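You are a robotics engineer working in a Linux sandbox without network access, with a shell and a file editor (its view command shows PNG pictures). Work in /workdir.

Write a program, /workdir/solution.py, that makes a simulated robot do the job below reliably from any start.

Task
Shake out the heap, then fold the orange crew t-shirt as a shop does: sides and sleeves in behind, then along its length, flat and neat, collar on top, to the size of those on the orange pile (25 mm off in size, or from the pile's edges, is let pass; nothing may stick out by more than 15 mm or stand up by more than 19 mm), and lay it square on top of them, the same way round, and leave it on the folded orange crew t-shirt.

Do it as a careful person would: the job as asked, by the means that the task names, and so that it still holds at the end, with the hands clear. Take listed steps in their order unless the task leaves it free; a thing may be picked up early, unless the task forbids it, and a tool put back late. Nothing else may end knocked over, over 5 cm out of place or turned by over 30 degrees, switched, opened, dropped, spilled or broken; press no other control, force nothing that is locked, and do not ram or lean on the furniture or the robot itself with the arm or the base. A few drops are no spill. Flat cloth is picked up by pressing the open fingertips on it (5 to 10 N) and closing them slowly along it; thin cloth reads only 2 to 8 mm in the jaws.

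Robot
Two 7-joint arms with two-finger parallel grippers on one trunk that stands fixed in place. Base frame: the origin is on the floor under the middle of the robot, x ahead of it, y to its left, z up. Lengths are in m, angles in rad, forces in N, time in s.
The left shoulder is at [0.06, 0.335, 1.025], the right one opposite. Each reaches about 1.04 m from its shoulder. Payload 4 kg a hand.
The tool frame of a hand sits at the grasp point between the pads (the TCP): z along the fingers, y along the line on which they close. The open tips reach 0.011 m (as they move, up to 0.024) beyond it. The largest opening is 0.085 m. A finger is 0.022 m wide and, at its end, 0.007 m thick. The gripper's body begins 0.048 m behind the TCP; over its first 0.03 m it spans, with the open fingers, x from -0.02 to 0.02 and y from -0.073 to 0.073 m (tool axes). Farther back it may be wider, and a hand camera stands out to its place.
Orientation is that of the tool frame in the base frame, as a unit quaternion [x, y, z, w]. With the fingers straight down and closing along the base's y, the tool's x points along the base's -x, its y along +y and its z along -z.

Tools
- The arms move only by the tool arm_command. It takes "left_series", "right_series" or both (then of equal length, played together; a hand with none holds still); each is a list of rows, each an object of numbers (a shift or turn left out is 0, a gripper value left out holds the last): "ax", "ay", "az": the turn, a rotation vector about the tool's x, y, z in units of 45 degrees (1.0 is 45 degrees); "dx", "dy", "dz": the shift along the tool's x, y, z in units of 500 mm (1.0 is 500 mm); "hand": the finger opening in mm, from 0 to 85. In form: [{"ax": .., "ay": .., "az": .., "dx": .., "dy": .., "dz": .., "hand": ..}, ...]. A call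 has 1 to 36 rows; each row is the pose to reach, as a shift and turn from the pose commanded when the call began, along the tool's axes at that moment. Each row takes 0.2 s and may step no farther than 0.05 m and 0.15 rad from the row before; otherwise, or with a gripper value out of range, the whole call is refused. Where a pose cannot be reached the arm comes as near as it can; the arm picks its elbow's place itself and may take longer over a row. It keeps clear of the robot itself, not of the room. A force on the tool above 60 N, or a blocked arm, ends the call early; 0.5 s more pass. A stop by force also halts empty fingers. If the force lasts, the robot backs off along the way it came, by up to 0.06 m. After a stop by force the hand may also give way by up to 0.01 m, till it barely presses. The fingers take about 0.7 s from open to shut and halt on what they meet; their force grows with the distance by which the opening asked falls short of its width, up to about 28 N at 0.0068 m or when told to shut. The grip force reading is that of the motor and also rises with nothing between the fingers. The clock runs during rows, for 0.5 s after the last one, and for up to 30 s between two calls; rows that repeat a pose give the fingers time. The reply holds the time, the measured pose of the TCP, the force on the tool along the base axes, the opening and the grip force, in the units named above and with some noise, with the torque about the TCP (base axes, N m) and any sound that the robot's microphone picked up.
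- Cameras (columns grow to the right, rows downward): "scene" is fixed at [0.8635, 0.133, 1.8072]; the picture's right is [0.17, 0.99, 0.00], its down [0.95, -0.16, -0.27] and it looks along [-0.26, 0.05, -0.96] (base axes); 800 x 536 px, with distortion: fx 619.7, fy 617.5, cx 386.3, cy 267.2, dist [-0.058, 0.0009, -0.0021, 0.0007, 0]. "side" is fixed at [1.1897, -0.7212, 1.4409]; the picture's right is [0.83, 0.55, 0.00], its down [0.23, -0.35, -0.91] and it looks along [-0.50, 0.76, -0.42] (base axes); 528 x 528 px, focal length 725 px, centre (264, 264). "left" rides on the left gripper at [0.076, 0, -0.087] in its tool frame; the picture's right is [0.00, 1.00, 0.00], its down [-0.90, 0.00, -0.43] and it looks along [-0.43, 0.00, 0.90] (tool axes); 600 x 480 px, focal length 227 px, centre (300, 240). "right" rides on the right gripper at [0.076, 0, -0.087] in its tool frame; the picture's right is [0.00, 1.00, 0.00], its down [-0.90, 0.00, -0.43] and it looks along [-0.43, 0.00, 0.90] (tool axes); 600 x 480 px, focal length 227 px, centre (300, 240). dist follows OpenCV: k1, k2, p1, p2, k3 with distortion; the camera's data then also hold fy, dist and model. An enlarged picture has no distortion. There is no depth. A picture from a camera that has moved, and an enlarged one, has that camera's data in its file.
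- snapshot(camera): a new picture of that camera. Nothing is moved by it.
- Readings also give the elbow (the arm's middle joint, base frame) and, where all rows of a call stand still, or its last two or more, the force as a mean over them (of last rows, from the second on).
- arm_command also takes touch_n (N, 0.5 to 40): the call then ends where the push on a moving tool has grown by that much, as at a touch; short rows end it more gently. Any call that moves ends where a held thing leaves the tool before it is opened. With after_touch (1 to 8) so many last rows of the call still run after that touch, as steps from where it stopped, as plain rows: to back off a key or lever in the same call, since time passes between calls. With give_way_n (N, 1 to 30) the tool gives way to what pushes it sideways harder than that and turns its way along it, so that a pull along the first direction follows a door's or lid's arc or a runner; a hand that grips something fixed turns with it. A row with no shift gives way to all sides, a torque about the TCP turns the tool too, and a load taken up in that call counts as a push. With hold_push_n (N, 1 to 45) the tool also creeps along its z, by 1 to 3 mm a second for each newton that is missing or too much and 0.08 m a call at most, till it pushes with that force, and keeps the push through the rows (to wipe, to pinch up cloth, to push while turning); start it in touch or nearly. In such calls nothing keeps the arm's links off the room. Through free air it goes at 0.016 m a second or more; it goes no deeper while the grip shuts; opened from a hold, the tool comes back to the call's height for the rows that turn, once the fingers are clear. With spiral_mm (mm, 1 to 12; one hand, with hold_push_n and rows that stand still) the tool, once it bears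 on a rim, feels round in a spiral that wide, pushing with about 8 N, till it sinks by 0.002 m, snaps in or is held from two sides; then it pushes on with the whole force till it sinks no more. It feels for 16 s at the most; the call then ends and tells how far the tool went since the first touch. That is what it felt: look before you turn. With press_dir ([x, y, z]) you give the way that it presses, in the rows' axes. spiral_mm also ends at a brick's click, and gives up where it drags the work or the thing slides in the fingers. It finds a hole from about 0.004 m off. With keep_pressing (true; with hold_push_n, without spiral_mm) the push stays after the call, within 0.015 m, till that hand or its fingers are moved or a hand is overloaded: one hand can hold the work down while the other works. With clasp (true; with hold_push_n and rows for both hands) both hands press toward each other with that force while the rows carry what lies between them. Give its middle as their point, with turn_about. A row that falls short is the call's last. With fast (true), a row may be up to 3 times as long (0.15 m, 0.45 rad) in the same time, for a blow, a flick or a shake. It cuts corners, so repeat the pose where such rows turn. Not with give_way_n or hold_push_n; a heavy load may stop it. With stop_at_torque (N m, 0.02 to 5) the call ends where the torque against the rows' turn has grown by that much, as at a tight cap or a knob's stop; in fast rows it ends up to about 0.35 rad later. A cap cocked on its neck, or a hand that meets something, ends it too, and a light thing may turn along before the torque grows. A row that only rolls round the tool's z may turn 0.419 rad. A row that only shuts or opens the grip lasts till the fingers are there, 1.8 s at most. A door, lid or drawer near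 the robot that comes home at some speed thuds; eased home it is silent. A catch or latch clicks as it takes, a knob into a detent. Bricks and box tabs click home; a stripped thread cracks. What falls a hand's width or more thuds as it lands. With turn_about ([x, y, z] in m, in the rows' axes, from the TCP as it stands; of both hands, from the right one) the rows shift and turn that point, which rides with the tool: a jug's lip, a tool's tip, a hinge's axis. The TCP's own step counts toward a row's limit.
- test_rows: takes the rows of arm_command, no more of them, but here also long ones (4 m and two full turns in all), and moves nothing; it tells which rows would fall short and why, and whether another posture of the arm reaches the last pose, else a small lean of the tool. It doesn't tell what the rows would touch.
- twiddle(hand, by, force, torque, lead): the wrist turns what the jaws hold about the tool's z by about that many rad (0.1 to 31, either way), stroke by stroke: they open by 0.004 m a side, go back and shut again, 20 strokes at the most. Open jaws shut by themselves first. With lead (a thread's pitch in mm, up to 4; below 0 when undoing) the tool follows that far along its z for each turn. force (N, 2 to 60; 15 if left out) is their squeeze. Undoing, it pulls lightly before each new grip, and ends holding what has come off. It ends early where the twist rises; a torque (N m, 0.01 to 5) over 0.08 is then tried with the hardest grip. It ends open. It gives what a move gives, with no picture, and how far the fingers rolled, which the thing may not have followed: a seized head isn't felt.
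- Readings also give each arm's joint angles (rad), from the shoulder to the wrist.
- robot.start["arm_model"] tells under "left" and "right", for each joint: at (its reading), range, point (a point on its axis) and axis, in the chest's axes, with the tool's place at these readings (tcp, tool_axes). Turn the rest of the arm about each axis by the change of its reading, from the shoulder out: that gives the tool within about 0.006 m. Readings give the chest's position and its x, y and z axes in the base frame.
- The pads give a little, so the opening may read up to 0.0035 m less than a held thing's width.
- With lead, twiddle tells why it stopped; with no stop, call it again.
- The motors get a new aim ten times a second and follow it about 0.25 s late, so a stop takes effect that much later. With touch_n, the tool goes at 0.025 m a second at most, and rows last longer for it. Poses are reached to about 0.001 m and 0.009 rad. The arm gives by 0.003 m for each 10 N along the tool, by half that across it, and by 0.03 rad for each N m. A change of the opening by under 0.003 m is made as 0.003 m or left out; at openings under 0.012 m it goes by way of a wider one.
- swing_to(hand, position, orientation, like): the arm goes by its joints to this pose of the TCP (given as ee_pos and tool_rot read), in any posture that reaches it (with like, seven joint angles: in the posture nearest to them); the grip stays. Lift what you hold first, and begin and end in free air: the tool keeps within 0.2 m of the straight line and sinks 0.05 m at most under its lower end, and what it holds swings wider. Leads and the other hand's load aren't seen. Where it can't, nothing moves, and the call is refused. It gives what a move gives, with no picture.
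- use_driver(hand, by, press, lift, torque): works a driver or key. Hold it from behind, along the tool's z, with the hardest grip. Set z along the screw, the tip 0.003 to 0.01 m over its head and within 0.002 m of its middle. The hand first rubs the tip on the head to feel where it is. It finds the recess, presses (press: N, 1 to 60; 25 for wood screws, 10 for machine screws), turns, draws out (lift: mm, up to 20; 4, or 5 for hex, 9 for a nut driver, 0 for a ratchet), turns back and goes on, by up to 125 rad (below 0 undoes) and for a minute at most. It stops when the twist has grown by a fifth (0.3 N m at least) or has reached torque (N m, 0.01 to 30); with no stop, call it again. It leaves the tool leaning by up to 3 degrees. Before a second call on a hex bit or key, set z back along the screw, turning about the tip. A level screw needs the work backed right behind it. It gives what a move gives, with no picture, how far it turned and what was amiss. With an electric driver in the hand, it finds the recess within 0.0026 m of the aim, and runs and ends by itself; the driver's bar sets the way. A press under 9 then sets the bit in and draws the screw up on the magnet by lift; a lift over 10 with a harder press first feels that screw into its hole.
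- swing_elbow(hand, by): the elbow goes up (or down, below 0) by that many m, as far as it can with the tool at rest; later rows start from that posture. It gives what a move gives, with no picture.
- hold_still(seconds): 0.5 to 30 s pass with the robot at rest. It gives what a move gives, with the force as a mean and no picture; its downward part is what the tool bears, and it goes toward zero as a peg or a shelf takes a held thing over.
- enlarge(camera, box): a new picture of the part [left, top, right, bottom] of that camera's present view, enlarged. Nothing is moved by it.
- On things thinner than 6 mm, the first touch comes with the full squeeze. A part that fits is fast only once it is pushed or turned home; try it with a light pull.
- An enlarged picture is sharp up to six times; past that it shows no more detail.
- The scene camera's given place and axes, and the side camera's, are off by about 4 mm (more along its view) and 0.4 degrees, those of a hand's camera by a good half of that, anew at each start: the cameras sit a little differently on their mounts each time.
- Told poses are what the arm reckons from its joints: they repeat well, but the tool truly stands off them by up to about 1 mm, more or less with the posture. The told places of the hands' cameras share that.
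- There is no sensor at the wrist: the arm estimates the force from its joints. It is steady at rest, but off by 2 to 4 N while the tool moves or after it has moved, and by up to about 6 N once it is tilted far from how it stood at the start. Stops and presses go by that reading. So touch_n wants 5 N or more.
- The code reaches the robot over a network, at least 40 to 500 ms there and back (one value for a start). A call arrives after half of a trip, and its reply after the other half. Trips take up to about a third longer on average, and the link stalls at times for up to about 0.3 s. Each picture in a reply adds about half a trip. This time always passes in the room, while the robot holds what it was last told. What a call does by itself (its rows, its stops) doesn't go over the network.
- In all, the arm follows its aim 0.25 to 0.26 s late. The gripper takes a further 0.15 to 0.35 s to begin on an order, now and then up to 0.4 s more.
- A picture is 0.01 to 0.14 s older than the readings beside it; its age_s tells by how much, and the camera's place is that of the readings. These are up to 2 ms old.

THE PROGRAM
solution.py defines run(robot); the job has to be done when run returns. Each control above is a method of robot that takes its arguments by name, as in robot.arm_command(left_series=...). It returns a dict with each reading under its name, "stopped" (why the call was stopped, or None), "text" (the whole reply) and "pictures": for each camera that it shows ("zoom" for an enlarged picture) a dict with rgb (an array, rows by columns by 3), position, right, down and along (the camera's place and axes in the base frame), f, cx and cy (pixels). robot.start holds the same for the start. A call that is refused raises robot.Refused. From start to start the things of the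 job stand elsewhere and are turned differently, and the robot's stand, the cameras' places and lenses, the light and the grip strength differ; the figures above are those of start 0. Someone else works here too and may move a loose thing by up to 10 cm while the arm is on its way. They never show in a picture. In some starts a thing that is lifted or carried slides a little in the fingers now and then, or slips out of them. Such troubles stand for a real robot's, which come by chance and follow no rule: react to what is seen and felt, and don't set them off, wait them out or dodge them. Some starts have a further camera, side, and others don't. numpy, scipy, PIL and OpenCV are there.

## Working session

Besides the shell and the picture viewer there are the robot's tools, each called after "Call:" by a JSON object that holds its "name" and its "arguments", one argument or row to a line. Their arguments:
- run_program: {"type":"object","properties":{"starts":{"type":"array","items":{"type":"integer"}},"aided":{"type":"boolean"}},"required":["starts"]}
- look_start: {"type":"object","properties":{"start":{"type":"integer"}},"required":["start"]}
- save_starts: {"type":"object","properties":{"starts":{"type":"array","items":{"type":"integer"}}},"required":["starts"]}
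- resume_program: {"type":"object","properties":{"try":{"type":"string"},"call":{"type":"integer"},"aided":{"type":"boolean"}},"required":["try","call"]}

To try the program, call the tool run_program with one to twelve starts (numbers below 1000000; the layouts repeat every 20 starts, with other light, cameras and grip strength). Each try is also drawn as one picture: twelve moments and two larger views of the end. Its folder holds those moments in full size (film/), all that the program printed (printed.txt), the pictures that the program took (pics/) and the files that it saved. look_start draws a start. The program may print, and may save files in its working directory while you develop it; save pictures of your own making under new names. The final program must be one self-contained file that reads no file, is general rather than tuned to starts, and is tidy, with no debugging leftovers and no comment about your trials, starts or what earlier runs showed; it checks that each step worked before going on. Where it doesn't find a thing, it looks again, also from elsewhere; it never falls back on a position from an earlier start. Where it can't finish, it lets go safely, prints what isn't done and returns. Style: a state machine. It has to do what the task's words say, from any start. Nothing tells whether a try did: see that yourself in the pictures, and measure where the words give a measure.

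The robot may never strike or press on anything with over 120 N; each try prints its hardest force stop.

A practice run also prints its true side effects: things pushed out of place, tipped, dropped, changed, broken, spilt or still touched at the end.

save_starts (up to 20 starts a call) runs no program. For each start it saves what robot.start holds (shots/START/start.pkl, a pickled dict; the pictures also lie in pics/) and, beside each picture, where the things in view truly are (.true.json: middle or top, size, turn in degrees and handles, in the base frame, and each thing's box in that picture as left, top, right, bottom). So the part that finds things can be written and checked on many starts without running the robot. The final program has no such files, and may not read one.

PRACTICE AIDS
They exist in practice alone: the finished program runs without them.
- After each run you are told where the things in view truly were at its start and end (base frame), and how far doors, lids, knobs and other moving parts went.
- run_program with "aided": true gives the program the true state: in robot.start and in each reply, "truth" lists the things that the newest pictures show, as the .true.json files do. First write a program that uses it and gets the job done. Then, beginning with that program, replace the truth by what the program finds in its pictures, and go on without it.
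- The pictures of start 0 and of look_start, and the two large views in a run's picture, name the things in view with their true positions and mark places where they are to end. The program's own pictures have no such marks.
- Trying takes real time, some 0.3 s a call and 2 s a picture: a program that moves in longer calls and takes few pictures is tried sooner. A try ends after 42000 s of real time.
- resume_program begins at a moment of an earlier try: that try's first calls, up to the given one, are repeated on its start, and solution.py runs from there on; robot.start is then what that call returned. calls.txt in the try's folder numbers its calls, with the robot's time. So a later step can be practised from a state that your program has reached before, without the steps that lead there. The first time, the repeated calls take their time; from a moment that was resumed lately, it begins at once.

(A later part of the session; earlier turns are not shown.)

```bash
cd /workdir && ls && wc -l src/* dev/ov9.py dev/ov_log.py && cat src/1_head* src/2_arms*
```

```text
dev
pics
runs
shots
solution.py
src
start0
view
   63 src/1_head.py
  243 src/2_arms.py
  230 src/3_sight.py
   87 src/4_scene.py
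  429 src/5_job.py
  102 dev/ov9.py
   42 dev/ov_log.py
 1196 total
"""Shake out a heaped T-shirt, fold it as a shop does and lay it on the pile.

Cloth that hangs from one corner has the opposite corner lowest. That leads from
the heap to a hold on both sleeves, and from there to the hem. Laid out by its
hem, back up, the shirt has its sides and then its hem end folded over. Lifted by
that fold, it turns collar side up as it is laid on the pile. The hand cameras
check every step.

Lengths are in m, angles in rad, and places in the robot's base frame.
"""

import re
from collections import namedtuple

import cv2
import numpy as np
from scipy import ndimage
from scipy.spatial.transform import Rotation

HANDS = ("left", "right")
OTHER = {"left": "right", "right": "left"}
SIDE = {"left": 1.0, "right": -1.0}
UP = np.array([0.0, 0.0, 1.0])

# The robot. A hand's "tip" is the point between the ends of its shut fingers.
SHOULDER = {hand: np.array([0.06, 0.335 * SIDE[hand], 1.025]) for hand in HANDS}
UPPER_ARM, FOREARM, WRIST_TO_TIP, TCP_TO_TIP = 0.4208, 0.3143, 0.3335, 0.024
WRIST_BEND, FOLDED_ARM = 1.97, 0.3
FULL_REACH, PINCH_REACH = 1.06, 1.032
OPEN, EMPTY_GAP = 0.085, 0.0007
LOOKOUT = {"left": (0.49, 0.14, 1.29), "right": (0.49, -0.2, 1.29)}

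# The shirt, spread out.
BODY_WIDTH, BODY_LENGTH, SLEEVE_SPAN, DIAGONAL = 0.46, 0.675, 0.68, 0.78
SLEEVE_FROM_HEM, ARMPIT_FROM_HEM = 0.56, 0.4

# The folds. A crease takes up cloth, so the hands stop short of the mirrored place.
HEM_FROM_EDGE = 0.63
SIDE_ALLOWANCE = {"hem": 0.007, "sleeve": 0.022}
LENGTH_ALLOWANCE = 0.055


class Trouble(Exception):
    """A step did not work; the job goes on from a new look."""


class Slipped(Trouble):
    """Cloth has left a hand."""


def unit(vector):
    vector = np.asarray(vector, float)
    return vector / (np.linalg.norm(vector) + 1e-12)


def distance(a, b):
    return float(np.linalg.norm(np.subtract(a, b)))


def raised(point, height):
    return np.array([point[0], point[1], height])


# ---------------------------------------------------------------------------- arms

# A point on a hand's way. What is left out stays as it is; pace is the step per row.
Via = namedtuple("Via", "tip turn grip pace", defaults=(None,) * 4)


def aim(yaw=0.0, tilt=0.0):
    """Fingers down and then tilted toward the yaw, with the camera ahead of them."""
    return Rotation.from_euler("ZYX", [yaw, -tilt, np.pi])


def bearing(hand, point):
    return np.arctan2(point[1] - SHOULDER[hand][1], point[0] - SHOULDER[hand][0])


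def reach(hand, point):
    return distance(point, SHOULDER[hand])


def attainable(hand, tip, fingers, arm):
    """Whether an arm stretched to no more than that length can point its fingers so."""
    wrist = tip - WRIST_TO_TIP * fingers - SHOULDER[hand]
    span = np.linalg.norm(wrist)
    if not FOLDED_ARM <= span <= arm:
        return False
    out = wrist / span
    dip = np.arccos(np.clip((span**2 + FOREARM**2 - UPPER_ARM**2) / (2 * span * FOREARM), -1, 1))
    forearm = np.cos(dip) * out - np.sin(dip) * unit(UP - out * out[2])
    return forearm @ fingers > np.cos(WRIST_BEND)


def leaned(hand, tip, turn):
    """The orientation, leaned as far as the reach needs: outward for far places, down for near ones."""
    fingers = turn.apply(UP)
    arm = max(np.interp(tip[2], [0.82, 1.1], [0.725, 0.7]),
              min(0.7335, reach(hand, tip) - WRIST_TO_TIP + 0.006))
    if attainable(hand, tip, fingers, arm):
        return turn
    line = -UP if reach(hand, tip - WRIST_TO_TIP * fingers) < FOLDED_ARM else unit(tip - SHOULDER[hand])
    axis = unit(np.cross(fingers, line))
    across = np.cross(axis, fingers)

    def will_do(angle):
        return attainable(hand, tip, fingers * np.cos(angle) + across * np.sin(angle), arm)

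    most = np.arccos(min(fingers @ line, 1.0))
    high = next((angle for angle in np.arange(0.1, most, 0.1) if will_do(angle)), most)
    low = max(high - 0.1, 0.0)
    for _ in range(7):
        middle = (low + high) / 2
        low, high = (low, middle) if will_do(middle) else (middle, high)
    return Rotation.from_rotvec(axis * high) * turn


def level_aim(hand, tip, yaw=None, tilt=0.0):
    """The steepest orientation near that yaw which gets there with both fingertips level."""
    straight = bearing(hand, tip)
    yaw = straight if yaw is None else yaw
    for share in np.linspace(0, 1, 6):
        for lean in np.arange(tilt, 0.76 + 0.4 * share, 0.02):
            turn = aim(yaw + (straight - yaw) * share, lean)
            if attainable(hand, tip, turn.apply(UP), 0.718):
                return turn
    return aim(straight, 1.15)


def fingertip_drop(turn, opening):
    """How far the lowest edge of the tilted fingertips lies under the tip."""
    x_axis, y_axis, _ = np.abs(turn.inv().apply(UP))
    return 0.011 * x_axis + (opening / 2 + 0.007) * y_axis


def between(start, end, share):
    return start * Rotation.from_rotvec((start.inv() * end).as_rotvec() * share)


def tcp_of(pose):
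    return pose.tip - TCP_TO_TIP * pose.turn.apply(UP)


def rows_needed(start, end, step, turn):
    return max(distance(tcp_of(start), tcp_of(end)) / step, (start.turn.inv() * end.turn).magnitude() / turn)


class Arms:
    """Moves the hands along ways given in the base frame, and watches their grips."""

    def __init__(self, robot):
        self.robot = robot
        self.readings = robot.start
        self.holding = set()

    def turn(self, hand):
        return Rotation.from_quat(self.readings[hand + "_tool_rot"])

    def tip(self, hand):
        return self.readings[hand + "_ee_pos"] + TCP_TO_TIP * self.turn(hand).apply(UP)

    def pose(self, hand):
        return Via(self.tip(hand), self.turn(hand))

    def spread(self):
        return distance(self.tip("left"), self.tip("right"))

    def picture(self, hand):
        return self.robot.snapshot(camera=hand)["pictures"][hand]

    def move(self, ways, pace=0.047, **options):
        """Takes each hand through its vias; vias of the same number are passed together."""
        poses = {hand: self.pose(hand) for hand in ways}
        paths = {hand: [] for hand in ways}
        fastest = 0.0
        for number in range(max(map(len, ways.values()))):
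            vias = {hand: way[number] if number < len(way) else Via() for hand, way in ways.items()}
            step = min((via.pace for via in vias.values() if via.pace), default=pace)
            goals = {hand: Via(*(old if new is None else new for old, new in zip(poses[hand], via)))
                     for hand, via in vias.items()}
            for hand, leg in self._leg(poses, goals, step).items():
                paths[hand] += leg
            poses, fastest = goals, max(fastest, step)
        self.play(paths, **options, **({"fast": True} if fastest > 0.05 else {}))

    @staticmethod
    def _leg(starts, goals, step):
        """Evenly timed poses on straight lines, held within reach."""
        def pose_at(hand, share):
            start, goal = starts[hand], goals[hand]
            tip = start.tip + (np.asarray(goal.tip) - start.tip) * share
            tip = SHOULDER[hand] + (tip - SHOULDER[hand]) * min(1.0, FULL_REACH / reach(hand, tip))
            return Via(tip, leaned(hand, tip, between(start.turn, goal.turn, share)), goal.grip)

        shares = np.linspace(0, 1, 13)
        cost = np.full(len(shares) - 1, 1e-6)
        for hand in starts:
            poses = [pose_at(hand, share) for share in shares]
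            cost = np.maximum(cost, [rows_needed(a, b, step, 0.3 if step > 0.05 else 0.135)
                                     for a, b in zip(poses, poses[1:])])
        total = np.concatenate([[0], np.cumsum(cost)])
        count = max(1, int(np.ceil(total[-1] - 0.01)))
        even = np.interp(np.arange(1, count + 1) / count * total[-1], total, shares)
        return {hand: [pose_at(hand, share) for share in even] for hand in starts}

    def _within_limits(self, paths, scale):
        """The paths, with every step that is too long for one row cut into pieces."""
        last = {hand: self.pose(hand) for hand in paths}
        result = {hand: [] for hand in paths}
        for poses in zip(*paths.values()):
            poses = dict(zip(paths, poses))
            count = 1 + int(max(rows_needed(last[hand], poses[hand], 0.0495 * scale, 0.148 * scale) for hand in paths))
            for hand, end in poses.items():
                start = last[hand]
                result[hand] += [Via(start.tip + (end.tip - start.tip) * k / count,
                                     between(start.turn, end.turn, k / count), end.grip)
                                 for k in range(1, count + 1)]
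            last = poses
        return result

    def _rows(self, hand, poses):
        origin, back = tcp_of(self.pose(hand)), self.turn(hand).inv()
        rows = []
        for pose in poses:
            shift = back.apply(tcp_of(pose) - origin) / 0.5
            turn = (back * pose.turn).as_rotvec() / (np.pi / 4)
            row = dict(zip(("dx", "dy", "dz", "ax", "ay", "az"), map(float, (*shift, *turn))))
            if pose.grip is not None:
                row["hand"] = 1000 * float(pose.grip)
            rows.append(row)
        return rows

    def play(self, paths, **options):
        """Plays poses row by row, and goes on after a call that ended early for no harm."""
        for _ in range(10):
            paths = self._within_limits(paths, 3 if options.get("fast") else 1)
            count = len(next(iter(paths.values())))
            series = {hand + "_series": self._rows(hand, path[:36]) for hand, path in paths.items()}
            self.readings = self.robot.arm_command(**series, **options)
            stop = self.readings["stopped"] or ""
            if "passed its limit" in stop or "blocked" in stop:
                raise Trouble("a hand met something")
            self._check_grips()
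            if "as much as was asked" in stop:
                return
            early = re.search(r"(?:stopped in|out of reach.*?) row (\d+)", self.readings["text"])
            done = int(early.group(1)) if early else min(count, 36)
            if stop:
                done -= 1
            elif done >= count:
                if max(distance(self.tip(hand), path[-1].tip) for hand, path in paths.items()) < 0.06:
                    return
                break
            elif early:
                done = min(done + 1, count - 1)
            paths = {hand: path[done:] for hand, path in paths.items()}
        raise Trouble("a hand did not get to its place")

    def _check_grips(self):
        empty = {hand for hand in self.holding if self.readings[hand + "_finger_gap"] < EMPTY_GAP}
        self.holding -= empty
        if empty:
            raise Slipped("no cloth in the %s hand" % " and the ".join(sorted(empty)))

    def swing(self, hand, tip):
        """Brings an empty hand to a place for looking down, with the elbow up."""
        pose = Via(np.array(tip), aim(0, 0.35))
        self.readings = self.robot.swing_to(
            hand=hand, position=tcp_of(pose).tolist(), orientation=pose.turn.as_quat().tolist(),
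            like=[-SIDE[hand] * bearing(hand, tip), 0.1, 0, 1.0, 0, 1.65, 0])

    def contorted(self, hand):
        joints = self.readings[hand + "_joint angles"]
        return joints[1] < 0 or abs(joints[2]) > 0.55 or abs(joints[4]) > 0.9

    def press_and_shut(self, openings, rows):
        """Presses the open fingertips on the cloth for so many rows, and shuts them along it."""
        down = unit(np.mean([self.turn(hand).inv().apply(-UP) for hand in openings], axis=0))
        self.play({hand: [self.pose(hand)._replace(grip=grip) for grip in [opening] * rows + [0.0]]
                   for hand, opening in openings.items()}, hold_push_n=8, press_dir=down.tolist())

    def release(self, ways, opening=0.045):
        """Opens the hands where they are, then takes them along their ways."""
        self.holding -= set(ways)
        self.move({hand: [Via(grip=opening), Via()] + way for hand, way in ways.items()})

    def shake(self, times):
        """Jerks the holding hands down and up about the shoulders."""
        dips = [Rotation.from_rotvec([0, angle, 0]) for angle in [0.13, 0.26, 0.13, 0] * times + [0]]
        self.play({hand: [Via(SHOULDER[hand] + dip.apply(self.tip(hand) - SHOULDER[hand]), dip * self.turn(hand))
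                          for dip in dips] for hand in sorted(self.holding)}, fast=True)

    def pull_taut(self, expected):
        """Draws the hands apart till the cloth resists, eases off, and gives the taut length."""
        def apart(by):
            return {hand: [Via(self.tip(hand) + (0, SIDE[hand] * by / 2, 0))] for hand in HANDS}

        for force in (5.5, 8):
            self.move(apart(expected + 0.05 - self.spread()), 0.005, touch_n=force)
            length = self.spread()
            self.move(apart(-0.016))
            if length > 0.93 * expected:
                break
        return length
```

```bash
cd /workdir && cat src/5_job*
```

```text
# ---------------------------------------------------------------------------- job

ARC, CARRY_INSET, BEYOND = 0.4, 0.03, 0.01

# Where and how a hand pinches; goal is for the step that follows.
Spot = namedtuple("Spot", "place turn opening goal", defaults=(0.045, None))


def straddle(edge, outward, bite):
    """The place and the opening that set one finger beside an edge and the other that far in."""
    return edge + (0.01 - bite) / 2 * outward, bite + 0.01


class Job:
    """The state machine. Each state is a method that returns the next one."""

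    def __init__(self, robot):
        self.robot = robot
        self.arms = Arms(robot)
        self.scene = None
        self.shaken = False
        self.picker, self.wanted = "right", None
        self.sleeve_hand = None
        self.picks = self.trails = self.spreads = self.troubles = 0
        self.length = self.width = self.hem = self.half_body = None

    def run(self):
        state = self.begin
        while state:
            try:
                state = state()
            except (Trouble, self.robot.Refused) as trouble:
                print("%s: %s" % (state.__name__, trouble))
                self.troubles += 1
                state = self.recover if self.troubles < 10 and self.scene else None

    # ------------------------------------------------------------ looking and pinching

    def table(self, point, height=0.0):
        return raised(point, self.scene.level + height)

    def look(self, hands=HANDS, letting_go=None, opening=0.045):
        """Looks at the table with these hands, after some have let go along the given ways."""
        ways = {hand: list((letting_go or {}).get(hand, [])) for hand in hands}
        steps = max(map(len, ways.values()))
        for hand, way in ways.items():
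            way += [Via()] * (steps - len(way))
            way += [Via(np.array(LOOKOUT[hand]), aim(0, 0.35), OPEN, 0.13)]
        if letting_go:
            self.arms.release(ways, opening)
        elif any(distance(self.arms.tip(hand), LOOKOUT[hand]) > 0.02 for hand in hands):
            self.arms.move(ways)
        for hand in hands:
            if self.arms.contorted(hand):
                self.arms.swing(hand, LOOKOUT[hand])
        self.scene.update({hand: self.arms.picture(hand) for hand in hands})
        if self.scene.shirt is None:
            raise Trouble("the shirt is not in view")

    def lifted(self, hand, height=0.08):
        return Via(self.arms.tip(hand) + height * UP, pace=0.045)

    def grasp(self, plan):
        """Pinches at the spots that the plan gives for the last look. Looks and tries again if need be."""
        lookers = [hand for hand in HANDS if hand not in self.arms.holding]
        deeper, wary = 0.0, True
        for _ in range(4):
            spots = plan(deeper)
            low = {hand: self.table(spot.place, fingertip_drop(spot.turn, spot.opening)) for hand, spot in spots.items()}
            self.arms.move({hand: [Via(low[hand] - 0.07 * spot.turn.apply(UP) + 0.04 * UP, spot.turn, spot.opening)]
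                            for hand, spot in spots.items()}, 0.11)
            shifts = {hand: displacement(self.scene.shirt, self.scene.view(self.arms.picture(hand)), spot.place, 0.05)
                      for hand, spot in spots.items()}
            if wary and any(shift is None for shift in shifts.values()):
                wary = False
                self.look(lookers)
                continue
            for hand, shift in shifts.items():
                if shift is not None:
                    low[hand][:2] += shift
            self.arms.move({hand: [Via(low[hand] + 0.025 * UP), Via(low[hand] + 0.001 * UP, pace=0.012)] for hand in spots})
            self.arms.press_and_shut({hand: spot.opening for hand, spot in spots.items()}, 2 if self.scene.touches else 6)
            self.scene.felt(min(self.arms.tip(hand)[2] - fingertip_drop(self.arms.turn(hand), 0) for hand in spots) - 0.002)
            self.arms.holding |= set(spots)
            try:
                self.arms.move({hand: [Via(self.arms.tip(hand) + 0.022 * UP, grip=0.0)] for hand in spots})
                return spots
            except Slipped:
                if not self.arms.holding >= set(HANDS) - set(lookers):
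                    raise
            deeper += 0.007
            self.look(lookers, {hand: [self.lifted(hand)] for hand in spots})
        raise Trouble("the cloth would not be pinched")

    def corner_spot(self, hand, corner, inset, yaw=None):
        points = self.scene.shirt.points
        nearby = points[np.linalg.norm(points - corner, axis=1) < 0.04]
        place = corner + inset * unit(nearby.mean(axis=0) - corner)
        if reach(hand, self.table(place)) > PINCH_REACH + 0.02 or not self.scene.clear_of_edges(place, 0.005):
            raise Trouble("a corner lies out of the %s hand's reach" % hand)
        return Spot(place, level_aim(hand, self.table(place), yaw))

    def hold_up(self, spread, height, middle, tilt):
        """Raises the cloth between both hands, side by side."""
        self.arms.move({hand: [self.lifted(hand, 0.06),
                               Via(self.table((0.62, middle + SIDE[hand] * spread / 2), height), aim(0, tilt))]
                        for hand in HANDS}, 0.11)

    def draw(self, stations, spread, middle):
        """Takes both hands side by side through stations of x, height, tilt and pace."""
        self.arms.move({hand: [Via(self.table((x, middle + SIDE[hand] * spread / 2), height), aim(0, tilt), None, pace)
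                               for x, height, tilt, pace in stations] for hand in HANDS})

    def lay_toward_robot(self, drop, far, near, spread, middle):
        """Lets the lowest part of the hanging cloth land far out, and lays the rest toward the robot."""
        self.draw([(far + 0.02, drop + 0.05, 1.3, 0.08), (far, drop - 0.03, 1.3, 0.05), (near, 0.025, 0.2, 0.06)],
                  spread, middle)

    def middle_for(self, spread):
        """The y about which hands this far apart keep clear of the pile."""
        return min(self.scene.lane(), self.scene.pile_corners(0.0)[:, 1].min() - 0.04 - spread / 2)

    # ------------------------------------------------------------ states: from the heap to a flat shirt

    def begin(self):
        for hand in reversed(HANDS):
            self.arms.swing(hand, LOOKOUT[hand])
        pictures = [self.arms.picture("left")]
        self.arms.move({"left": [Via(self.arms.tip("left") + (0, 0.3, 0))]}, 0.1)
        pictures.append(self.arms.picture("left"))
        self.scene = Scene(pictures)
        self.length, self.width = self.scene.pile.length + 0.012, self.scene.pile.width + 0.007
        self.look()
        return self.survey

    def survey(self):
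        """Decides from the last look how to go on."""
        shirt = self.scene.shirt
        hem = find_hem(shirt) if self.shaken else None
        if hem is None or self.spreads >= 3:
            return self.pick
        if lies_flat(shirt, hem):
            if shirt.shows_print():
                self.picker, self.wanted = "right", self.sleeve_tip(hem, "left")
                return self.pick
            place = (self.scene.near_edge + HEM_FROM_EDGE, self.scene.lane())
            if abs(hem.heading) < 0.12 and np.all(np.abs(hem.origin - place) < (0.035, 0.05)):
                return self.fold_sides
        return self.spread

    def pick(self):
        """Pinches a point of the heap that sticks out."""
        self.picks += 1
        self.trails = self.spreads = 0
        if self.picks > 5:
            print("Not done: the shirt could not be spread out and folded.")
            return None
        hand, wanted = self.picker, self.wanted
        self.picker, self.wanted = "right", None

        def plan(deeper):
            views = list(self.scene.views.values())
            tips = protruding_tip(self.scene.find_shirt(views) or self.scene.shirt, views)
            if wanted is not None:
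                tips = tips[np.argsort(np.linalg.norm(tips - wanted, axis=1))]
            usable = self.scene.clear_of_edges(tips) & [reach(hand, self.table(tip)) < PINCH_REACH for tip in tips]
            if not usable.any():
                self.picker = OTHER[hand]
                raise Trouble("no edge of the shirt is within the %s hand's reach" % hand)
            return {hand: self.corner_spot(hand, tips[usable][0], 0.014 + deeper)}

        self.grasp(plan)
        self.sleeve_hand = hand
        return self.trail

    def trail(self):
        """Shakes the shirt out by one hand, trails its lowest point on the table and pinches that."""
        self.trails += 1
        (hand,) = self.arms.holding
        free, side, lane = OTHER[hand], SIDE[hand], self.scene.lane()
        aside = Via(self.table((0.5, lane - side * 0.52), 0.45), aim(0, 0.35), OPEN)
        self.arms.move({hand: [self.lifted(hand, 0.06), Via(self.table((0.66, lane + 0.12), 0.88), aim(-0.4 * side, 0.9))],
                        free: [Via(), aside]}, 0.12)
        self.arms.shake(2)
        self.shaken = True
        self.arms.move({hand: [Via(self.table((0.65, lane), 0.8)),
                               Via(self.table((0.63, lane + side * 0.28), 0.56), aim(0, 0.5)),
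                               Via(self.table((0.62, lane + side * 0.38), 0.52)),
                               Via(self.table((0.6, lane + side * 0.48), 0.42), aim(0, 0.3))],
                        free: [Via(), Via(), Via(np.array(LOOKOUT[free]))]}, 0.06)
        self.look([free])
        self.grasp(lambda deeper: {free: self.corner_spot(free, self.scene.shirt.farthest((0, -side)), 0.012 + deeper)})
        return lambda: self.span(hand)

    def span(self, first):
        """Stretches the shirt along its diagonal and lays it down, so that the free sleeve points away."""
        self.hold_up(min(self.arms.spread(), 0.7), 0.66, self.scene.lane() - 0.05, 0.6)
        length = self.arms.pull_taut(DIAGONAL)
        if length < 0.9 * DIAGONAL and self.trails < 3:
            self.sleeve_hand = OTHER[self.sleeve_hand]
            self.arms.release({first: [Via(self.arms.tip(first) + (-0.08, SIDE[first] * 0.08, 0.03))]}, 0.06)
            return self.trail
        self.arms.shake(1)
        spread = length - 0.03
        self.lay_toward_robot(0.5, 0.88, self.scene.near_edge + 0.03, spread, self.middle_for(spread))
        return self.hang_by_sleeves

    def hang_by_sleeves(self):
        """Exchanges the hem corner for the free sleeve, and lays the body down from the sleeves."""
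        keeper, free = self.sleeve_hand, OTHER[self.sleeve_hand]
        kept, left_off = self.arms.tip(keeper)[:2], self.arms.tip(free)[:2]
        self.look([free], {free: [self.lifted(free)]})
        sleeve = self.scene.shirt.farthest((1, 0))
        if distance(sleeve, kept) < distance(sleeve, left_off) and self.trails < 3:
            self.look(HANDS, {keeper: [self.lifted(keeper)]})
            self.picker, self.wanted = keeper, sleeve
            return self.pick
        self.grasp(lambda deeper: {free: self.corner_spot(free, self.scene.shirt.farthest((1, 0)), 0.016 + deeper)})
        self.hold_up(min(self.arms.spread(), 0.62), 0.74, self.middle_for(0.68), 0.6)
        spread = self.arms.pull_taut(SLEEVE_SPAN) - 0.016
        self.arms.shake(2)
        self.lay_toward_robot(SLEEVE_FROM_HEM, 0.95, 0.47, spread, self.middle_for(spread))
        self.look(HANDS, {hand: [self.lifted(hand)] for hand in HANDS})
        return self.survey

    def spread(self):
        """Takes the shirt by its hem and draws it flat over the table's near edge."""
        self.spreads += 1

        def plan(deeper):
            shirt = self.scene.shirt
            hem = find_hem(shirt)
            if hem is None:
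                raise Trouble("the hem is not in view")
            at_hem = hem.of(shirt.outline)[0] > -0.15
            corners = sorted((shirt.farthest(hem.along + side * hem.across, at_hem) for side in (1, -1)),
                             key=lambda corner: -corner[1])
            return {hand: self.corner_spot(hand, corner, 0.019 + deeper, 0.0) for hand, corner in zip(HANDS, corners)}

        self.grasp(plan)
        self.sleeve_hand = None
        edge, lane = self.scene.near_edge, self.scene.lane()
        self.hold_up(min(self.arms.spread(), BODY_WIDTH - 0.06), 0.76, lane, 0.7)
        spread = self.arms.pull_taut(BODY_WIDTH - 0.015) - 0.014
        self.arms.shake(2)
        end = edge + HEM_FROM_EDGE - 0.02
        self.draw([(edge - 0.04, 0.72, 0.3, 0.08), (edge - 0.03, 0.35, 0.1, 0.1), (edge + 0.1, 0.12, 0.1, 0.07),
                   (end - 0.12, 0.06, 0.6, 0.06), (end, 0.022, 0.9, 0.04)], spread, lane)
        self.look(HANDS, {hand: [Via(self.arms.tip(hand) + (-0.02, 0, 0.08))] for hand in HANDS})
        return self.survey

    # ------------------------------------------------------------ states: folding

    def sleeve_tip(self, hem, side):
        shirt = self.scene.shirt
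        along, _ = hem.of(shirt.outline)
        among = (along < -ARMPIT_FROM_HEM - 0.03) & self.scene.clear_of_edges(shirt.outline)
        return shirt.farthest(SIDE[side] * hem.across - 0.45 * hem.along, among)

    def hem_by_side(self, side):
        """The shirt's own frame, found anew from the hem and one unfolded side."""
        shirt, sign = self.scene.shirt, SIDE[side]
        along, across = self.hem.of(shirt.points)
        frame = Frame(self.hem.at(np.percentile(along, 99), np.median(across)), self.hem.heading)
        stations = np.linspace(-ARMPIT_FROM_HEM + 0.07, -0.06, 12)
        slope, offset = np.polyfit(stations, shirt.sides(frame, stations)[int(sign > 0)], 1)
        frame = Frame(frame.at(0, offset - sign * self.half_body), frame.heading + np.arctan(slope))
        return Frame(frame.at(np.median(shirt.ends(frame, np.linspace(-0.1, 0.1, 9))[1]), 0), frame.heading)

    def fold_sides(self):
        shirt = self.scene.shirt
        self.hem = find_hem(shirt)
        self.half_body = np.median(np.abs(shirt.sides(self.hem, np.linspace(-0.3, -0.06, 12))))
        for side in HANDS:
            self.fold_side(side, side == HANDS[-1])
        return self.fold_length

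    def fold_side(self, side, second):
        """Folds one side in: its own hand takes the hem corner, the other hand the sleeve."""
        sign, far, near = SIDE[side], side, OTHER[side]

        def plan(deeper):
            shirt = self.scene.shirt
            hem = self.hem = self.hem_by_side(side)
            outward = sign * hem.across

            def spot(part, station, edge, out, bite):
                crease = self.width / 2
                if second:
                    first = sign * shirt.sides(hem, station + np.array([-0.03, 0, 0.03]))[int(sign < 0)].mean()
                    crease += np.clip(first + crease, -0.012, 0.012)
                place, opening = straddle(edge, out, bite + deeper)
                held = sign * hem.of(edge - (bite + deeper) * out)[1]
                travel = held + sign * hem.of(place)[1] - 2 * (crease + SIDE_ALLOWANCE[part])
                return Spot(place, None, opening, -travel * outward)

            for inset in np.arange(0.025, 0.1, 0.004):
                edge = hem.at(-inset, shirt.sides(hem, [-inset])[int(sign > 0), 0])
                corner = spot("hem", -0.08, edge, outward, 0.023)
                if (reach(far, self.table(corner.place)) < PINCH_REACH - 0.005
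                        and reach(far, self.table(corner.place + corner.goal, 0.025)) < FULL_REACH - 0.012):
                    break
            tip = self.sleeve_tip(hem, side)
            turn = level_aim(near, self.table(tip), tilt=0.75)
            closing = turn.apply([0, 1, 0])[:2]
            sleeve = spot("sleeve", -SLEEVE_FROM_HEM + 0.02, tip, closing * np.sign(closing @ outward), 0.028)
            return {far: corner._replace(turn=level_aim(far, self.table(corner.place), hem.heading)),
                    near: sleeve._replace(turn=turn)}

        ways, leaves = {}, {}
        for hand, spot in self.grasp(plan).items():
            start = self.arms.tip(hand)[:2]
            end, arc = start + spot.goal, min(0.36 * np.linalg.norm(spot.goal) + 0.015, 0.075)
            turn = leaned(hand, self.table(end, 0.02), spot.turn) if hand == far else aim(0.6 * bearing(hand, end), 0.42)
            ways[hand] = [Via(self.table(start + 0.3 * spot.goal, arc)),
                          Via(self.table(start + 0.7 * spot.goal, arc), between(spot.turn, turn, 0.5)),
                          Via(self.table(end, fingertip_drop(turn, 0.03) + (0.013 if hand == far else 0.019)), turn)]
            leaves[hand] = [Via(), Via(self.table(end, 0.09) - (0.02, 0, 0))]
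        self.arms.move(ways, 0.04)
        self.look(HANDS, leaves, 0.03)

    def fold_length(self):
        """Folds the hem end over toward the robot, and leaves the collar end as long as the pile."""
        def plan(deeper):
            shirt = self.scene.shirt
            strip = fit_block(shirt).frame
            hem = Frame(strip.at(np.median(shirt.ends(strip, np.linspace(-0.1, 0.1, 9))[1]), 0), strip.heading)
            for inset in np.arange(0.02, 0.1, 0.004):
                right, left = shirt.sides(hem, [-max(inset, 0.035)])[:, 0]
                bites = {hand: straddle(hem.at(-inset, edge), SIDE[hand] * hem.across, 0.028 + deeper)
                         for hand, edge in zip(HANDS, (left, right))}
                if all(reach(hand, self.table(place)) < PINCH_REACH for hand, (place, _) in bites.items()):
                    break
            travel = 2 * (BODY_LENGTH - self.length - inset) - LENGTH_ALLOWANCE
            return {hand: Spot(place, level_aim(hand, self.table(place), hem.heading), opening, -travel * hem.along)
                    for hand, (place, opening) in bites.items()}

        ways, leaves = {}, {}
        for hand, spot in self.grasp(plan).items():
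            start = self.arms.tip(hand)[:2]
            end, turn = start + spot.goal, aim(0, 0.6)
            ways[hand] = [Via(self.table(start + 0.5 * spot.goal, ARC * np.linalg.norm(spot.goal))),
                          Via(self.table(end, 0.042), turn)]
            leaves[hand] = [Via(), Via(self.table(end, 0.11) - (0.03, 0, 0))]
        self.arms.move(ways, 0.04)
        self.look(HANDS, leaves, 0.036)
        return self.carry

    # ------------------------------------------------------------ states: onto the pile

    def over_pile(self, aside=0.0):
        """An enlarged picture from above the pile."""
        turn = aim(0, 0.13)
        camera = raised(self.scene.pile_centre() + (0, aside), self.scene.pile_level + 0.5)
        self.arms.move({"left": [Via(camera - turn.apply([0.076, 0, -0.087 - TCP_TO_TIP]), turn, OPEN), Via()]}, 0.13)
        return self.robot.enlarge(camera="left", box=[125, 5, 475, 285])["pictures"]["zoom"]

    def carry(self):
        """Lifts the shirt by its fold, lands its collar on the pile's far end and lays it toward the robot."""
        scene = self.scene
        if not scene.find_pile(self.over_pile()):
            raise Trouble("the pile is not in view")

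        def plan(deeper):
            frame, length, _ = fit_block(scene.shirt)
            right, left = scene.shirt.sides(frame, length - np.array([0.03, 0.045, 0.06])).mean(axis=1)
            spots = {}
            for hand in HANDS:
                half = SIDE[hand] * ((left - right) / 2 - CARRY_INSET)
                across = (left + right) / 2 + half
                place = frame.at(scene.shirt.ends(frame, [across])[1, 0] - 0.014 - deeper, across)
                spots[hand] = Spot(place, level_aim(hand, self.table(place), frame.heading - np.pi / 2), 0.05, half)
            return spots

        spots = self.grasp(plan)
        clear = scene.pile_height + self.length + 0.04
        self.arms.move({hand: [Via(self.table(spot.place - (0.03, 0), 0.14)),
                               Via(self.table(spot.place - (0.13, 0), clear), aim(-np.pi / 2, 0))]
                        for hand, spot in spots.items()}, 0.04)
        self.lay_on_pile({hand: spot.goal for hand, spot in spots.items()})
        return self.inspect

    def lay_on_pile(self, offsets):
        frame, top, length = self.scene.pile.frame, self.scene.pile_level, self.length

        def station(along, height, tilt, pace):
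            while reach("right", raised(frame.at(along, offsets["right"]), top + height)) > FULL_REACH - 0.003:
                along -= 0.002
            turn = Rotation.from_rotvec(raised(-tilt * frame.across, 0)) * aim(frame.heading - np.pi / 2, 0)
            return {hand: Via(raised(frame.at(along, across), top + height), turn, None, pace)
                    for hand, across in offsets.items()}

        def through(*stations):
            self.arms.move({hand: [station(*figures)[hand] for figures in stations] for hand in HANDS})

        through((0.14, length + 0.04, 0.7, 0.045))
        through((length + BEYOND, length + 0.015, 1.35, 0.05), (length + BEYOND - 0.01, length - 0.035, 1.35, 0.05),
                (0.18 + BEYOND / 2, 0.15, 0.8, 0.04))
        through((0.013, 0.018, 0, 0.03))
        self.arms.release({hand: [Via(self.arms.tip(hand) + (-0.01, 0, 0.09))] for hand in HANDS})

    def inspect(self):
        self.arms.move({"right": [Via(np.array(LOOKOUT["right"]), aim(0, 0.35), OPEN)],
                        "left": [Via(self.arms.tip("left") + (0, 0, 0.25), aim(0, 0.13), OPEN)]}, 0.12)
        self.over_pile(0.05)
        self.over_pile(-0.05)
        print("The shirt lies folded on the pile.")
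        return None

    # ------------------------------------------------------------ state: after a mishap

    def recover(self):
        """Goes on with what one hand still holds, or else lets go and looks anew."""
        holding = sorted(self.arms.holding)
        if len(holding) == 1 and self.trails < 4:
            self.sleeve_hand = self.sleeve_hand or OTHER[holding[0]]
            free = OTHER[holding[0]]
            self.arms.release({free: [self.lifted(free)]}, 0.06)
            return self.trail
        if holding:
            lane = self.scene.lane()
            self.arms.move({hand: [self.lifted(hand), Via(self.table((0.75, lane + SIDE[hand] * 0.15), 0.6), aim(0, 0.5)),
                                   Via(self.table((0.55, lane + SIDE[hand] * 0.15), 0.1))] for hand in holding}, 0.06)
        self.look(HANDS, {hand: [self.lifted(hand)] for hand in HANDS})
        return self.survey


def run(robot):
    Job(robot).run()
```

```bash
cd /workdir && cat src/3_sight* src/4_scene*
```

```text
# ---------------------------------------------------------------------------- sight

CELL = 0.002
GRID_ORIGIN = np.array([0.2, -0.75])
GRID = GRID_ORIGIN + CELL * np.dstack(np.mgrid[:550, :800])


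def cell_of(point):
    return np.round((np.asarray(point)[..., :2] - GRID_ORIGIN) / CELL).astype(int)


def disc(radius):
    size = 2 * round(radius / CELL) + 1
    return cv2.getStructuringElement(cv2.MORPH_ELLIPSE, (size, size))


def opened(mask, radius):
    return cv2.morphologyEx(mask.astype(np.uint8), cv2.MORPH_OPEN, disc(radius)) > 0


def grown(mask, radius):
    return cv2.distanceTransform((~mask).astype(np.uint8), cv2.DIST_L2, 5) * CELL <= radius


def hull_mask(points):
    mask = np.zeros(GRID.shape[:2], np.uint8)
    cv2.fillConvexPoly(mask, cv2.convexHull(cell_of(points)[:, ::-1].astype(np.int32)), 1)
    return mask > 0


def blobs(mask, least_area):
    """The connected parts of a mask with their holes filled, the largest first."""
    count, labels, stats, _ = cv2.connectedComponentsWithStats(mask.astype(np.uint8), connectivity=4)
    areas = stats[:, cv2.CC_STAT_AREA] * CELL**2
    order = sorted((k for k in range(1, count) if areas[k] >= least_area), key=lambda k: -areas[k])
    return [ndimage.binary_fill_holes(labels == k) for k in order]


def project(picture, points):
    rays = points - np.asarray(picture["position"])
    depth = np.maximum(rays @ picture["along"], 1e-3)
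    return (picture["f"] * (rays @ picture["right"]) / depth + picture["cx"],
            picture["f"] * (rays @ picture["down"]) / depth + picture["cy"])


def sample(picture, places, level):
    """The colours that a picture shows at these places of a level plane; black if unseen."""
    columns, rows = project(picture, np.dstack([places, np.full(places.shape[:2], level)]))
    return cv2.remap(np.asarray(picture["rgb"]), columns.astype(np.float32), rows.astype(np.float32), cv2.INTER_LINEAR)


def stereo_level(first, second, region, levels):
    """The height at which two pictures of a flat region agree best."""
    places = GRID[region][::3][:30000, None]

    def agreement(level):
        a, b = (sample(picture, places, level)[:, 0].astype(float) for picture in (first, second))
        seen = a.any(axis=1) & b.any(axis=1)
        if seen.sum() < 100:
            return -1.0
        return np.corrcoef(*(np.diff(colours[seen, 2]) for colours in (a, b)))[0, 1]

    coarse = max(np.arange(*levels, 0.005), key=agreement)
    return float(max(coarse + np.arange(-0.004, 0.0045, 0.001), key=agreement))


class View:
    """A picture as seen from above on a level plane, sorted into cloth and bare table."""

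    def __init__(self, picture, level):
        self.camera, self.level = np.asarray(picture["position"]), level
        colours = cv2.GaussianBlur(sample(picture, GRID, level).astype(np.float32), (0, 0), 0.8)
        red, green, blue = cv2.split(colours)
        self.warmth = (red - blue) / (red + blue + 1)
        hue = (green - blue) / np.maximum(red - blue, 1)
        orange = (red > 70) & (hue > 0.2) & ((hue < 0.95) | (red > 240))
        sure = orange & (self.warmth > 0.2)
        limit = np.clip(0.45 * np.median(self.warmth[sure]), 0.14, 0.2) if sure.any() else 0.2
        self.cloth = opened(orange & (self.warmth > limit), 0.004)
        self.bare = (self.warmth < -0.05) & (blue > 70)
        self.white = (self.warmth < limit) & (blue > 0.8 * np.median(red[sure] if sure.any() else red))

    def shadow(self, points):
        """The cells behind a convex body, as the camera sees it."""
        rays = points - self.camera
        return hull_mask(self.camera + rays * ((self.level - self.camera[2]) / rays[:, 2:]))


class Frame:
    """Plane coordinates: along a heading, and across it to the left."""

    def __init__(self, origin, heading):
        self.origin, self.heading = np.asarray(origin, float), heading
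        self.along = np.array([np.cos(heading), np.sin(heading)])
        self.across = np.array([-self.along[1], self.along[0]])

    def at(self, along, across):
        return self.origin + along * self.along + across * self.across

    def of(self, points):
        offset = np.asarray(points)[..., :2] - self.origin
        return offset @ self.along, offset @ self.across


class Shape:
    """The silhouette of a piece of cloth."""

    def __init__(self, mask, view):
        self.mask = mask
        self.points = GRID[::2, ::2][mask[::2, ::2]]
        self.centre = self.points.mean(axis=0)
        self.area = mask.sum() * CELL**2
        contours, _ = cv2.findContours(mask.astype(np.uint8), cv2.RETR_EXTERNAL, cv2.CHAIN_APPROX_NONE)
        self.outline = GRID_ORIGIN + CELL * np.vstack(contours)[:, 0, ::-1]
        self.print = GRID[mask & view.white & ~view.cloth]

    def shows_print(self):
        return len(self.print) * CELL**2 > 0.0015

    def farthest(self, direction, among=None):
        points = self.outline if among is None else self.outline[among]
        if not len(points):
            raise Trouble("no cloth where a corner should be")
        extent = points @ unit(direction)
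        return points[extent > extent.max() - CELL].mean(axis=0)

    def sides(self, frame, stations):
        """How far right and left the outline lies at each station along the frame."""
        return self._crossings(*frame.of(self.outline), stations)

    def ends(self, frame, stations):
        """How far back and ahead the outline lies at each station across the frame."""
        return self._crossings(*frame.of(self.outline)[::-1], stations)

    @staticmethod
    def _crossings(keys, values, stations):
        groups = [values[np.abs(keys - station) < 1.5 * CELL] for station in stations]
        if not all(map(len, groups)):
            raise Trouble("the cloth is not of the expected shape")
        return np.array([(group.min(), group.max()) for group in groups]).T

    def centred(self, frame, stations):
        """The frame moved onto the middle line between the two sides."""
        middles = self.sides(frame, stations).mean(axis=0)
        first, second = np.triu_indices(len(stations), len(stations) // 3)
        slope = np.median((middles[second] - middles[first]) / (stations[second] - stations[first]))
        return Frame(frame.at(0, np.median(middles - slope * stations)), frame.heading + np.arctan(slope))


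# A four-sided piece of cloth. Its frame lies at the middle of its near end and points away from the robot.
Block = namedtuple("Block", "frame length width")


def fit_block(shape):
    corners = cv2.boxPoints(cv2.minAreaRect(shape.outline.astype(np.float32)))
    edges = corners[1] - corners[0], corners[2] - corners[1]
    edge = max(edges, key=lambda e: abs(unit(e)[0]))
    frame = Frame(corners.mean(axis=0), np.arctan(edge[1] / edge[0]))
    stations = np.linspace(-0.38, 0.38, 21) * np.linalg.norm(edge)
    frame = shape.centred(frame, stations)
    right, left = shape.sides(frame, stations)
    width = np.median(left - right)
    near, far = shape.ends(frame, np.linspace(-0.4, 0.4, 41) * width)
    start, end = np.percentile(near, 10), np.percentile(far, 90)
    return Block(Frame(frame.at(start, 0), frame.heading), end - start, width)


def find_hem(shape):
    """A frame at the middle of the hem, pointing out of the shirt, or None if no flat lower body shows."""
    depth = 0.27

    def match(heading):
        frame = Frame((0, 0), heading)
        along, across = frame.of(shape.points)
        hem = np.percentile(along, 99) + 0.005
        end = across[along > hem - depth]
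        middle = end.mean()
        inside = np.sum(np.abs(end - middle) < BODY_WIDTH / 2)
        overlap = inside / (depth * BODY_WIDTH / (2 * CELL) ** 2 + len(end) - inside)
        return overlap + 0.05 * np.cos(heading), Frame(frame.at(hem, middle), heading)

    score, frame = max(map(match, np.radians(np.arange(-180, 180, 3))), key=lambda found: found[0])
    if score < 0.89:
        return None
    stations = np.linspace(-depth, -0.06, 12)
    frame = shape.centred(frame, stations)
    if np.percentile(np.abs(np.abs(shape.sides(frame, stations)) - BODY_WIDTH / 2), 80) > 0.025:
        return None
    _, hem = shape.ends(frame, np.linspace(-0.17, 0.17, 15))
    return Frame(frame.at(np.median(hem), 0), frame.heading)


def lies_flat(shape, hem):
    """Whether the shirt lies at its full length and width, with straight sides."""
    along, across = hem.of(shape.outline)
    if not BODY_LENGTH - 0.03 < -along.min() < BODY_LENGTH + 0.04:
        return False
    edges = np.abs(shape.sides(hem, np.linspace(-ARMPIT_FROM_HEM + 0.05, -0.04, 16)))
    shoulders = np.abs(shape.sides(hem, [-SLEEVE_FROM_HEM]))
    collar = across[along < along.min() + 0.05]
    return (np.abs(edges - BODY_WIDTH / 2).max() < 0.025 and edges.mean() > BODY_WIDTH / 2 - 0.012
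            and shoulders.min() > 0.4 * BODY_WIDTH and abs(collar.min() + collar.max()) < 0.12)


def protruding_tip(shape, views):
    """The point of a heap that sticks out farthest and lies low, so that all views agree on it."""
    disputed = np.any([view.cloth for view in views], axis=0) & ~np.all([view.cloth for view in views], axis=0)
    doubt = cv2.blur(disputed.astype(np.float32), (21, 21))[tuple(cell_of(shape.outline).T)]
    score = np.linalg.norm(shape.outline - shape.centre, axis=1) - 0.1 * doubt
    return shape.outline[np.argsort(-score)]


def displacement(shape, view, point, radius):
    """How far the cloth about a point lies from where the shape has it, or None if it looks different."""
    search = round(0.02 / CELL)
    weights = disc(radius)
    half = len(weights) // 2
    row, column = cell_of(point)

    def around(image, size):
        return np.pad(image, size)[row:row + 2 * size + 1, column:column + 2 * size + 1].astype(np.float32)

    seen = (around(view.cloth, half) - around(view.bare, half)) * weights
    expected = 2 * around(shape.mask, half + search) - 1
    agreement = cv2.matchTemplate(expected, seen, cv2.TM_CCORR) / (np.abs(seen).sum() + 1)
    shifts = CELL * (search - np.dstack(np.indices(agreement.shape)))
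    best = np.unravel_index(np.argmax(agreement - 3 * np.linalg.norm(shifts, axis=2)), agreement.shape)
    return shifts[best] if agreement[best] > 0.7 else None


class Scene:
    """The table, the pile and the shirt, as last seen."""

    def __init__(self, pictures):
        """Finds the table and the pile in two pictures that one camera took from different places."""
        views = [View(picture, 0.75) for picture in pictures]
        tops = blobs(views[0].bare & views[1].bare, 0.1)
        if not tops:
            raise Trouble("the table is not in view")
        free = tops[0] & ~grown(views[0].cloth | views[1].cloth, 0.04)
        self.level = stereo_level(*pictures, free, (0.68, 0.82))
        bare = np.any([opened(View(picture, self.level).bare, 0.006) for picture in pictures], axis=0)
        top = blobs(bare, 0.1)[0]
        self.table = hull_mask(GRID[top])
        self.near_edge = np.median([GRID[column, 0, 0].min() for column in self.table.T if column.any()])
        self.pile = self.shirt = None
        self.views, self.touches = {}, []
        self.pile_height = 0.04
        if not any(map(self.find_pile, pictures)):
            raise Trouble("the pile is not in view")
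        levels = self.level + 0.01, self.level + 0.15
        self.pile_height = stereo_level(*pictures, hull_mask(self.pile_corners(-0.06)), levels) - self.level
        self.find_pile(pictures[1])

    @property
    def pile_level(self):
        return self.level + self.pile_height

    def felt(self, level):
        """Takes the table's height from the fingers, once they have pressed on it."""
        self.touches.append(level)
        self.level = float(np.percentile(self.touches, 30))

    def update(self, pictures):
        self.views = {hand: self.view(picture) for hand, picture in pictures.items()}
        if "left" in pictures:
            self.find_pile(pictures["left"])
        self.shirt = self.find_shirt([self.views.get("right") or self.views["left"]])

    def view(self, picture):
        return View(picture, self.level + 0.005)

    def find_pile(self, picture):
        """Takes the pile from this picture if it shows there on its own; tells whether it does."""
        view = View(picture, self.pile_level - 0.006)
        found = []
        for mask in blobs(view.cloth & grown(self.table, 0.05), 0.06):
            shape = Shape(mask, view)
            short, long = sorted(cv2.minAreaRect(shape.outline.astype(np.float32))[1])
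            known = self.pile is None or distance(shape.centre, self.pile_centre()) < 0.17
            if known and 0.24 < short < 0.36 and 0.33 < long < 0.44 and shape.area > 0.85 * short * long:
                found.append(fit_block(shape))
        if found:
            self.pile = found[0]
        return bool(found)

    def pile_centre(self):
        return self.pile.frame.at(self.pile.length / 2, 0)

    def pile_corners(self, margin):
        frame, length, width = self.pile
        return np.array([frame.at(along, side * (width / 2 + margin))
                         for along in (-margin, length + margin) for side in (-1, 1)])

    def find_shirt(self, views):
        """The largest piece of cloth beside the pile that all these views show."""
        if self.pile is None:
            return None
        box = np.array([raised(corner, level) for corner in self.pile_corners(0.02)
                        for level in (self.level, self.pile_level)])
        cloth = grown(self.table, 0.08)
        for view in views:
            cloth = cloth & view.cloth & ~view.shadow(box)
        pieces = blobs(cloth, 0.004)
        return Shape(pieces[0], views[0]) if pieces else None

    def clear_of_edges(self, points, margin=0.02):
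        """Whether fingers can be set down at these places: on the table and off the pile."""
        blocked = grown(~self.table, margin) | hull_mask(self.pile_corners(0.05))
        return ~blocked[tuple(cell_of(points).T)]

    def lane(self):
        """The y along which the shirt is laid: as near the pile as its sleeves allow."""
        near_right, _, far_right, _ = self.pile_corners(0.0)
        return float(np.clip(min(near_right[1] - 0.35, far_right[1] - 0.3), -0.14, -0.06))
```

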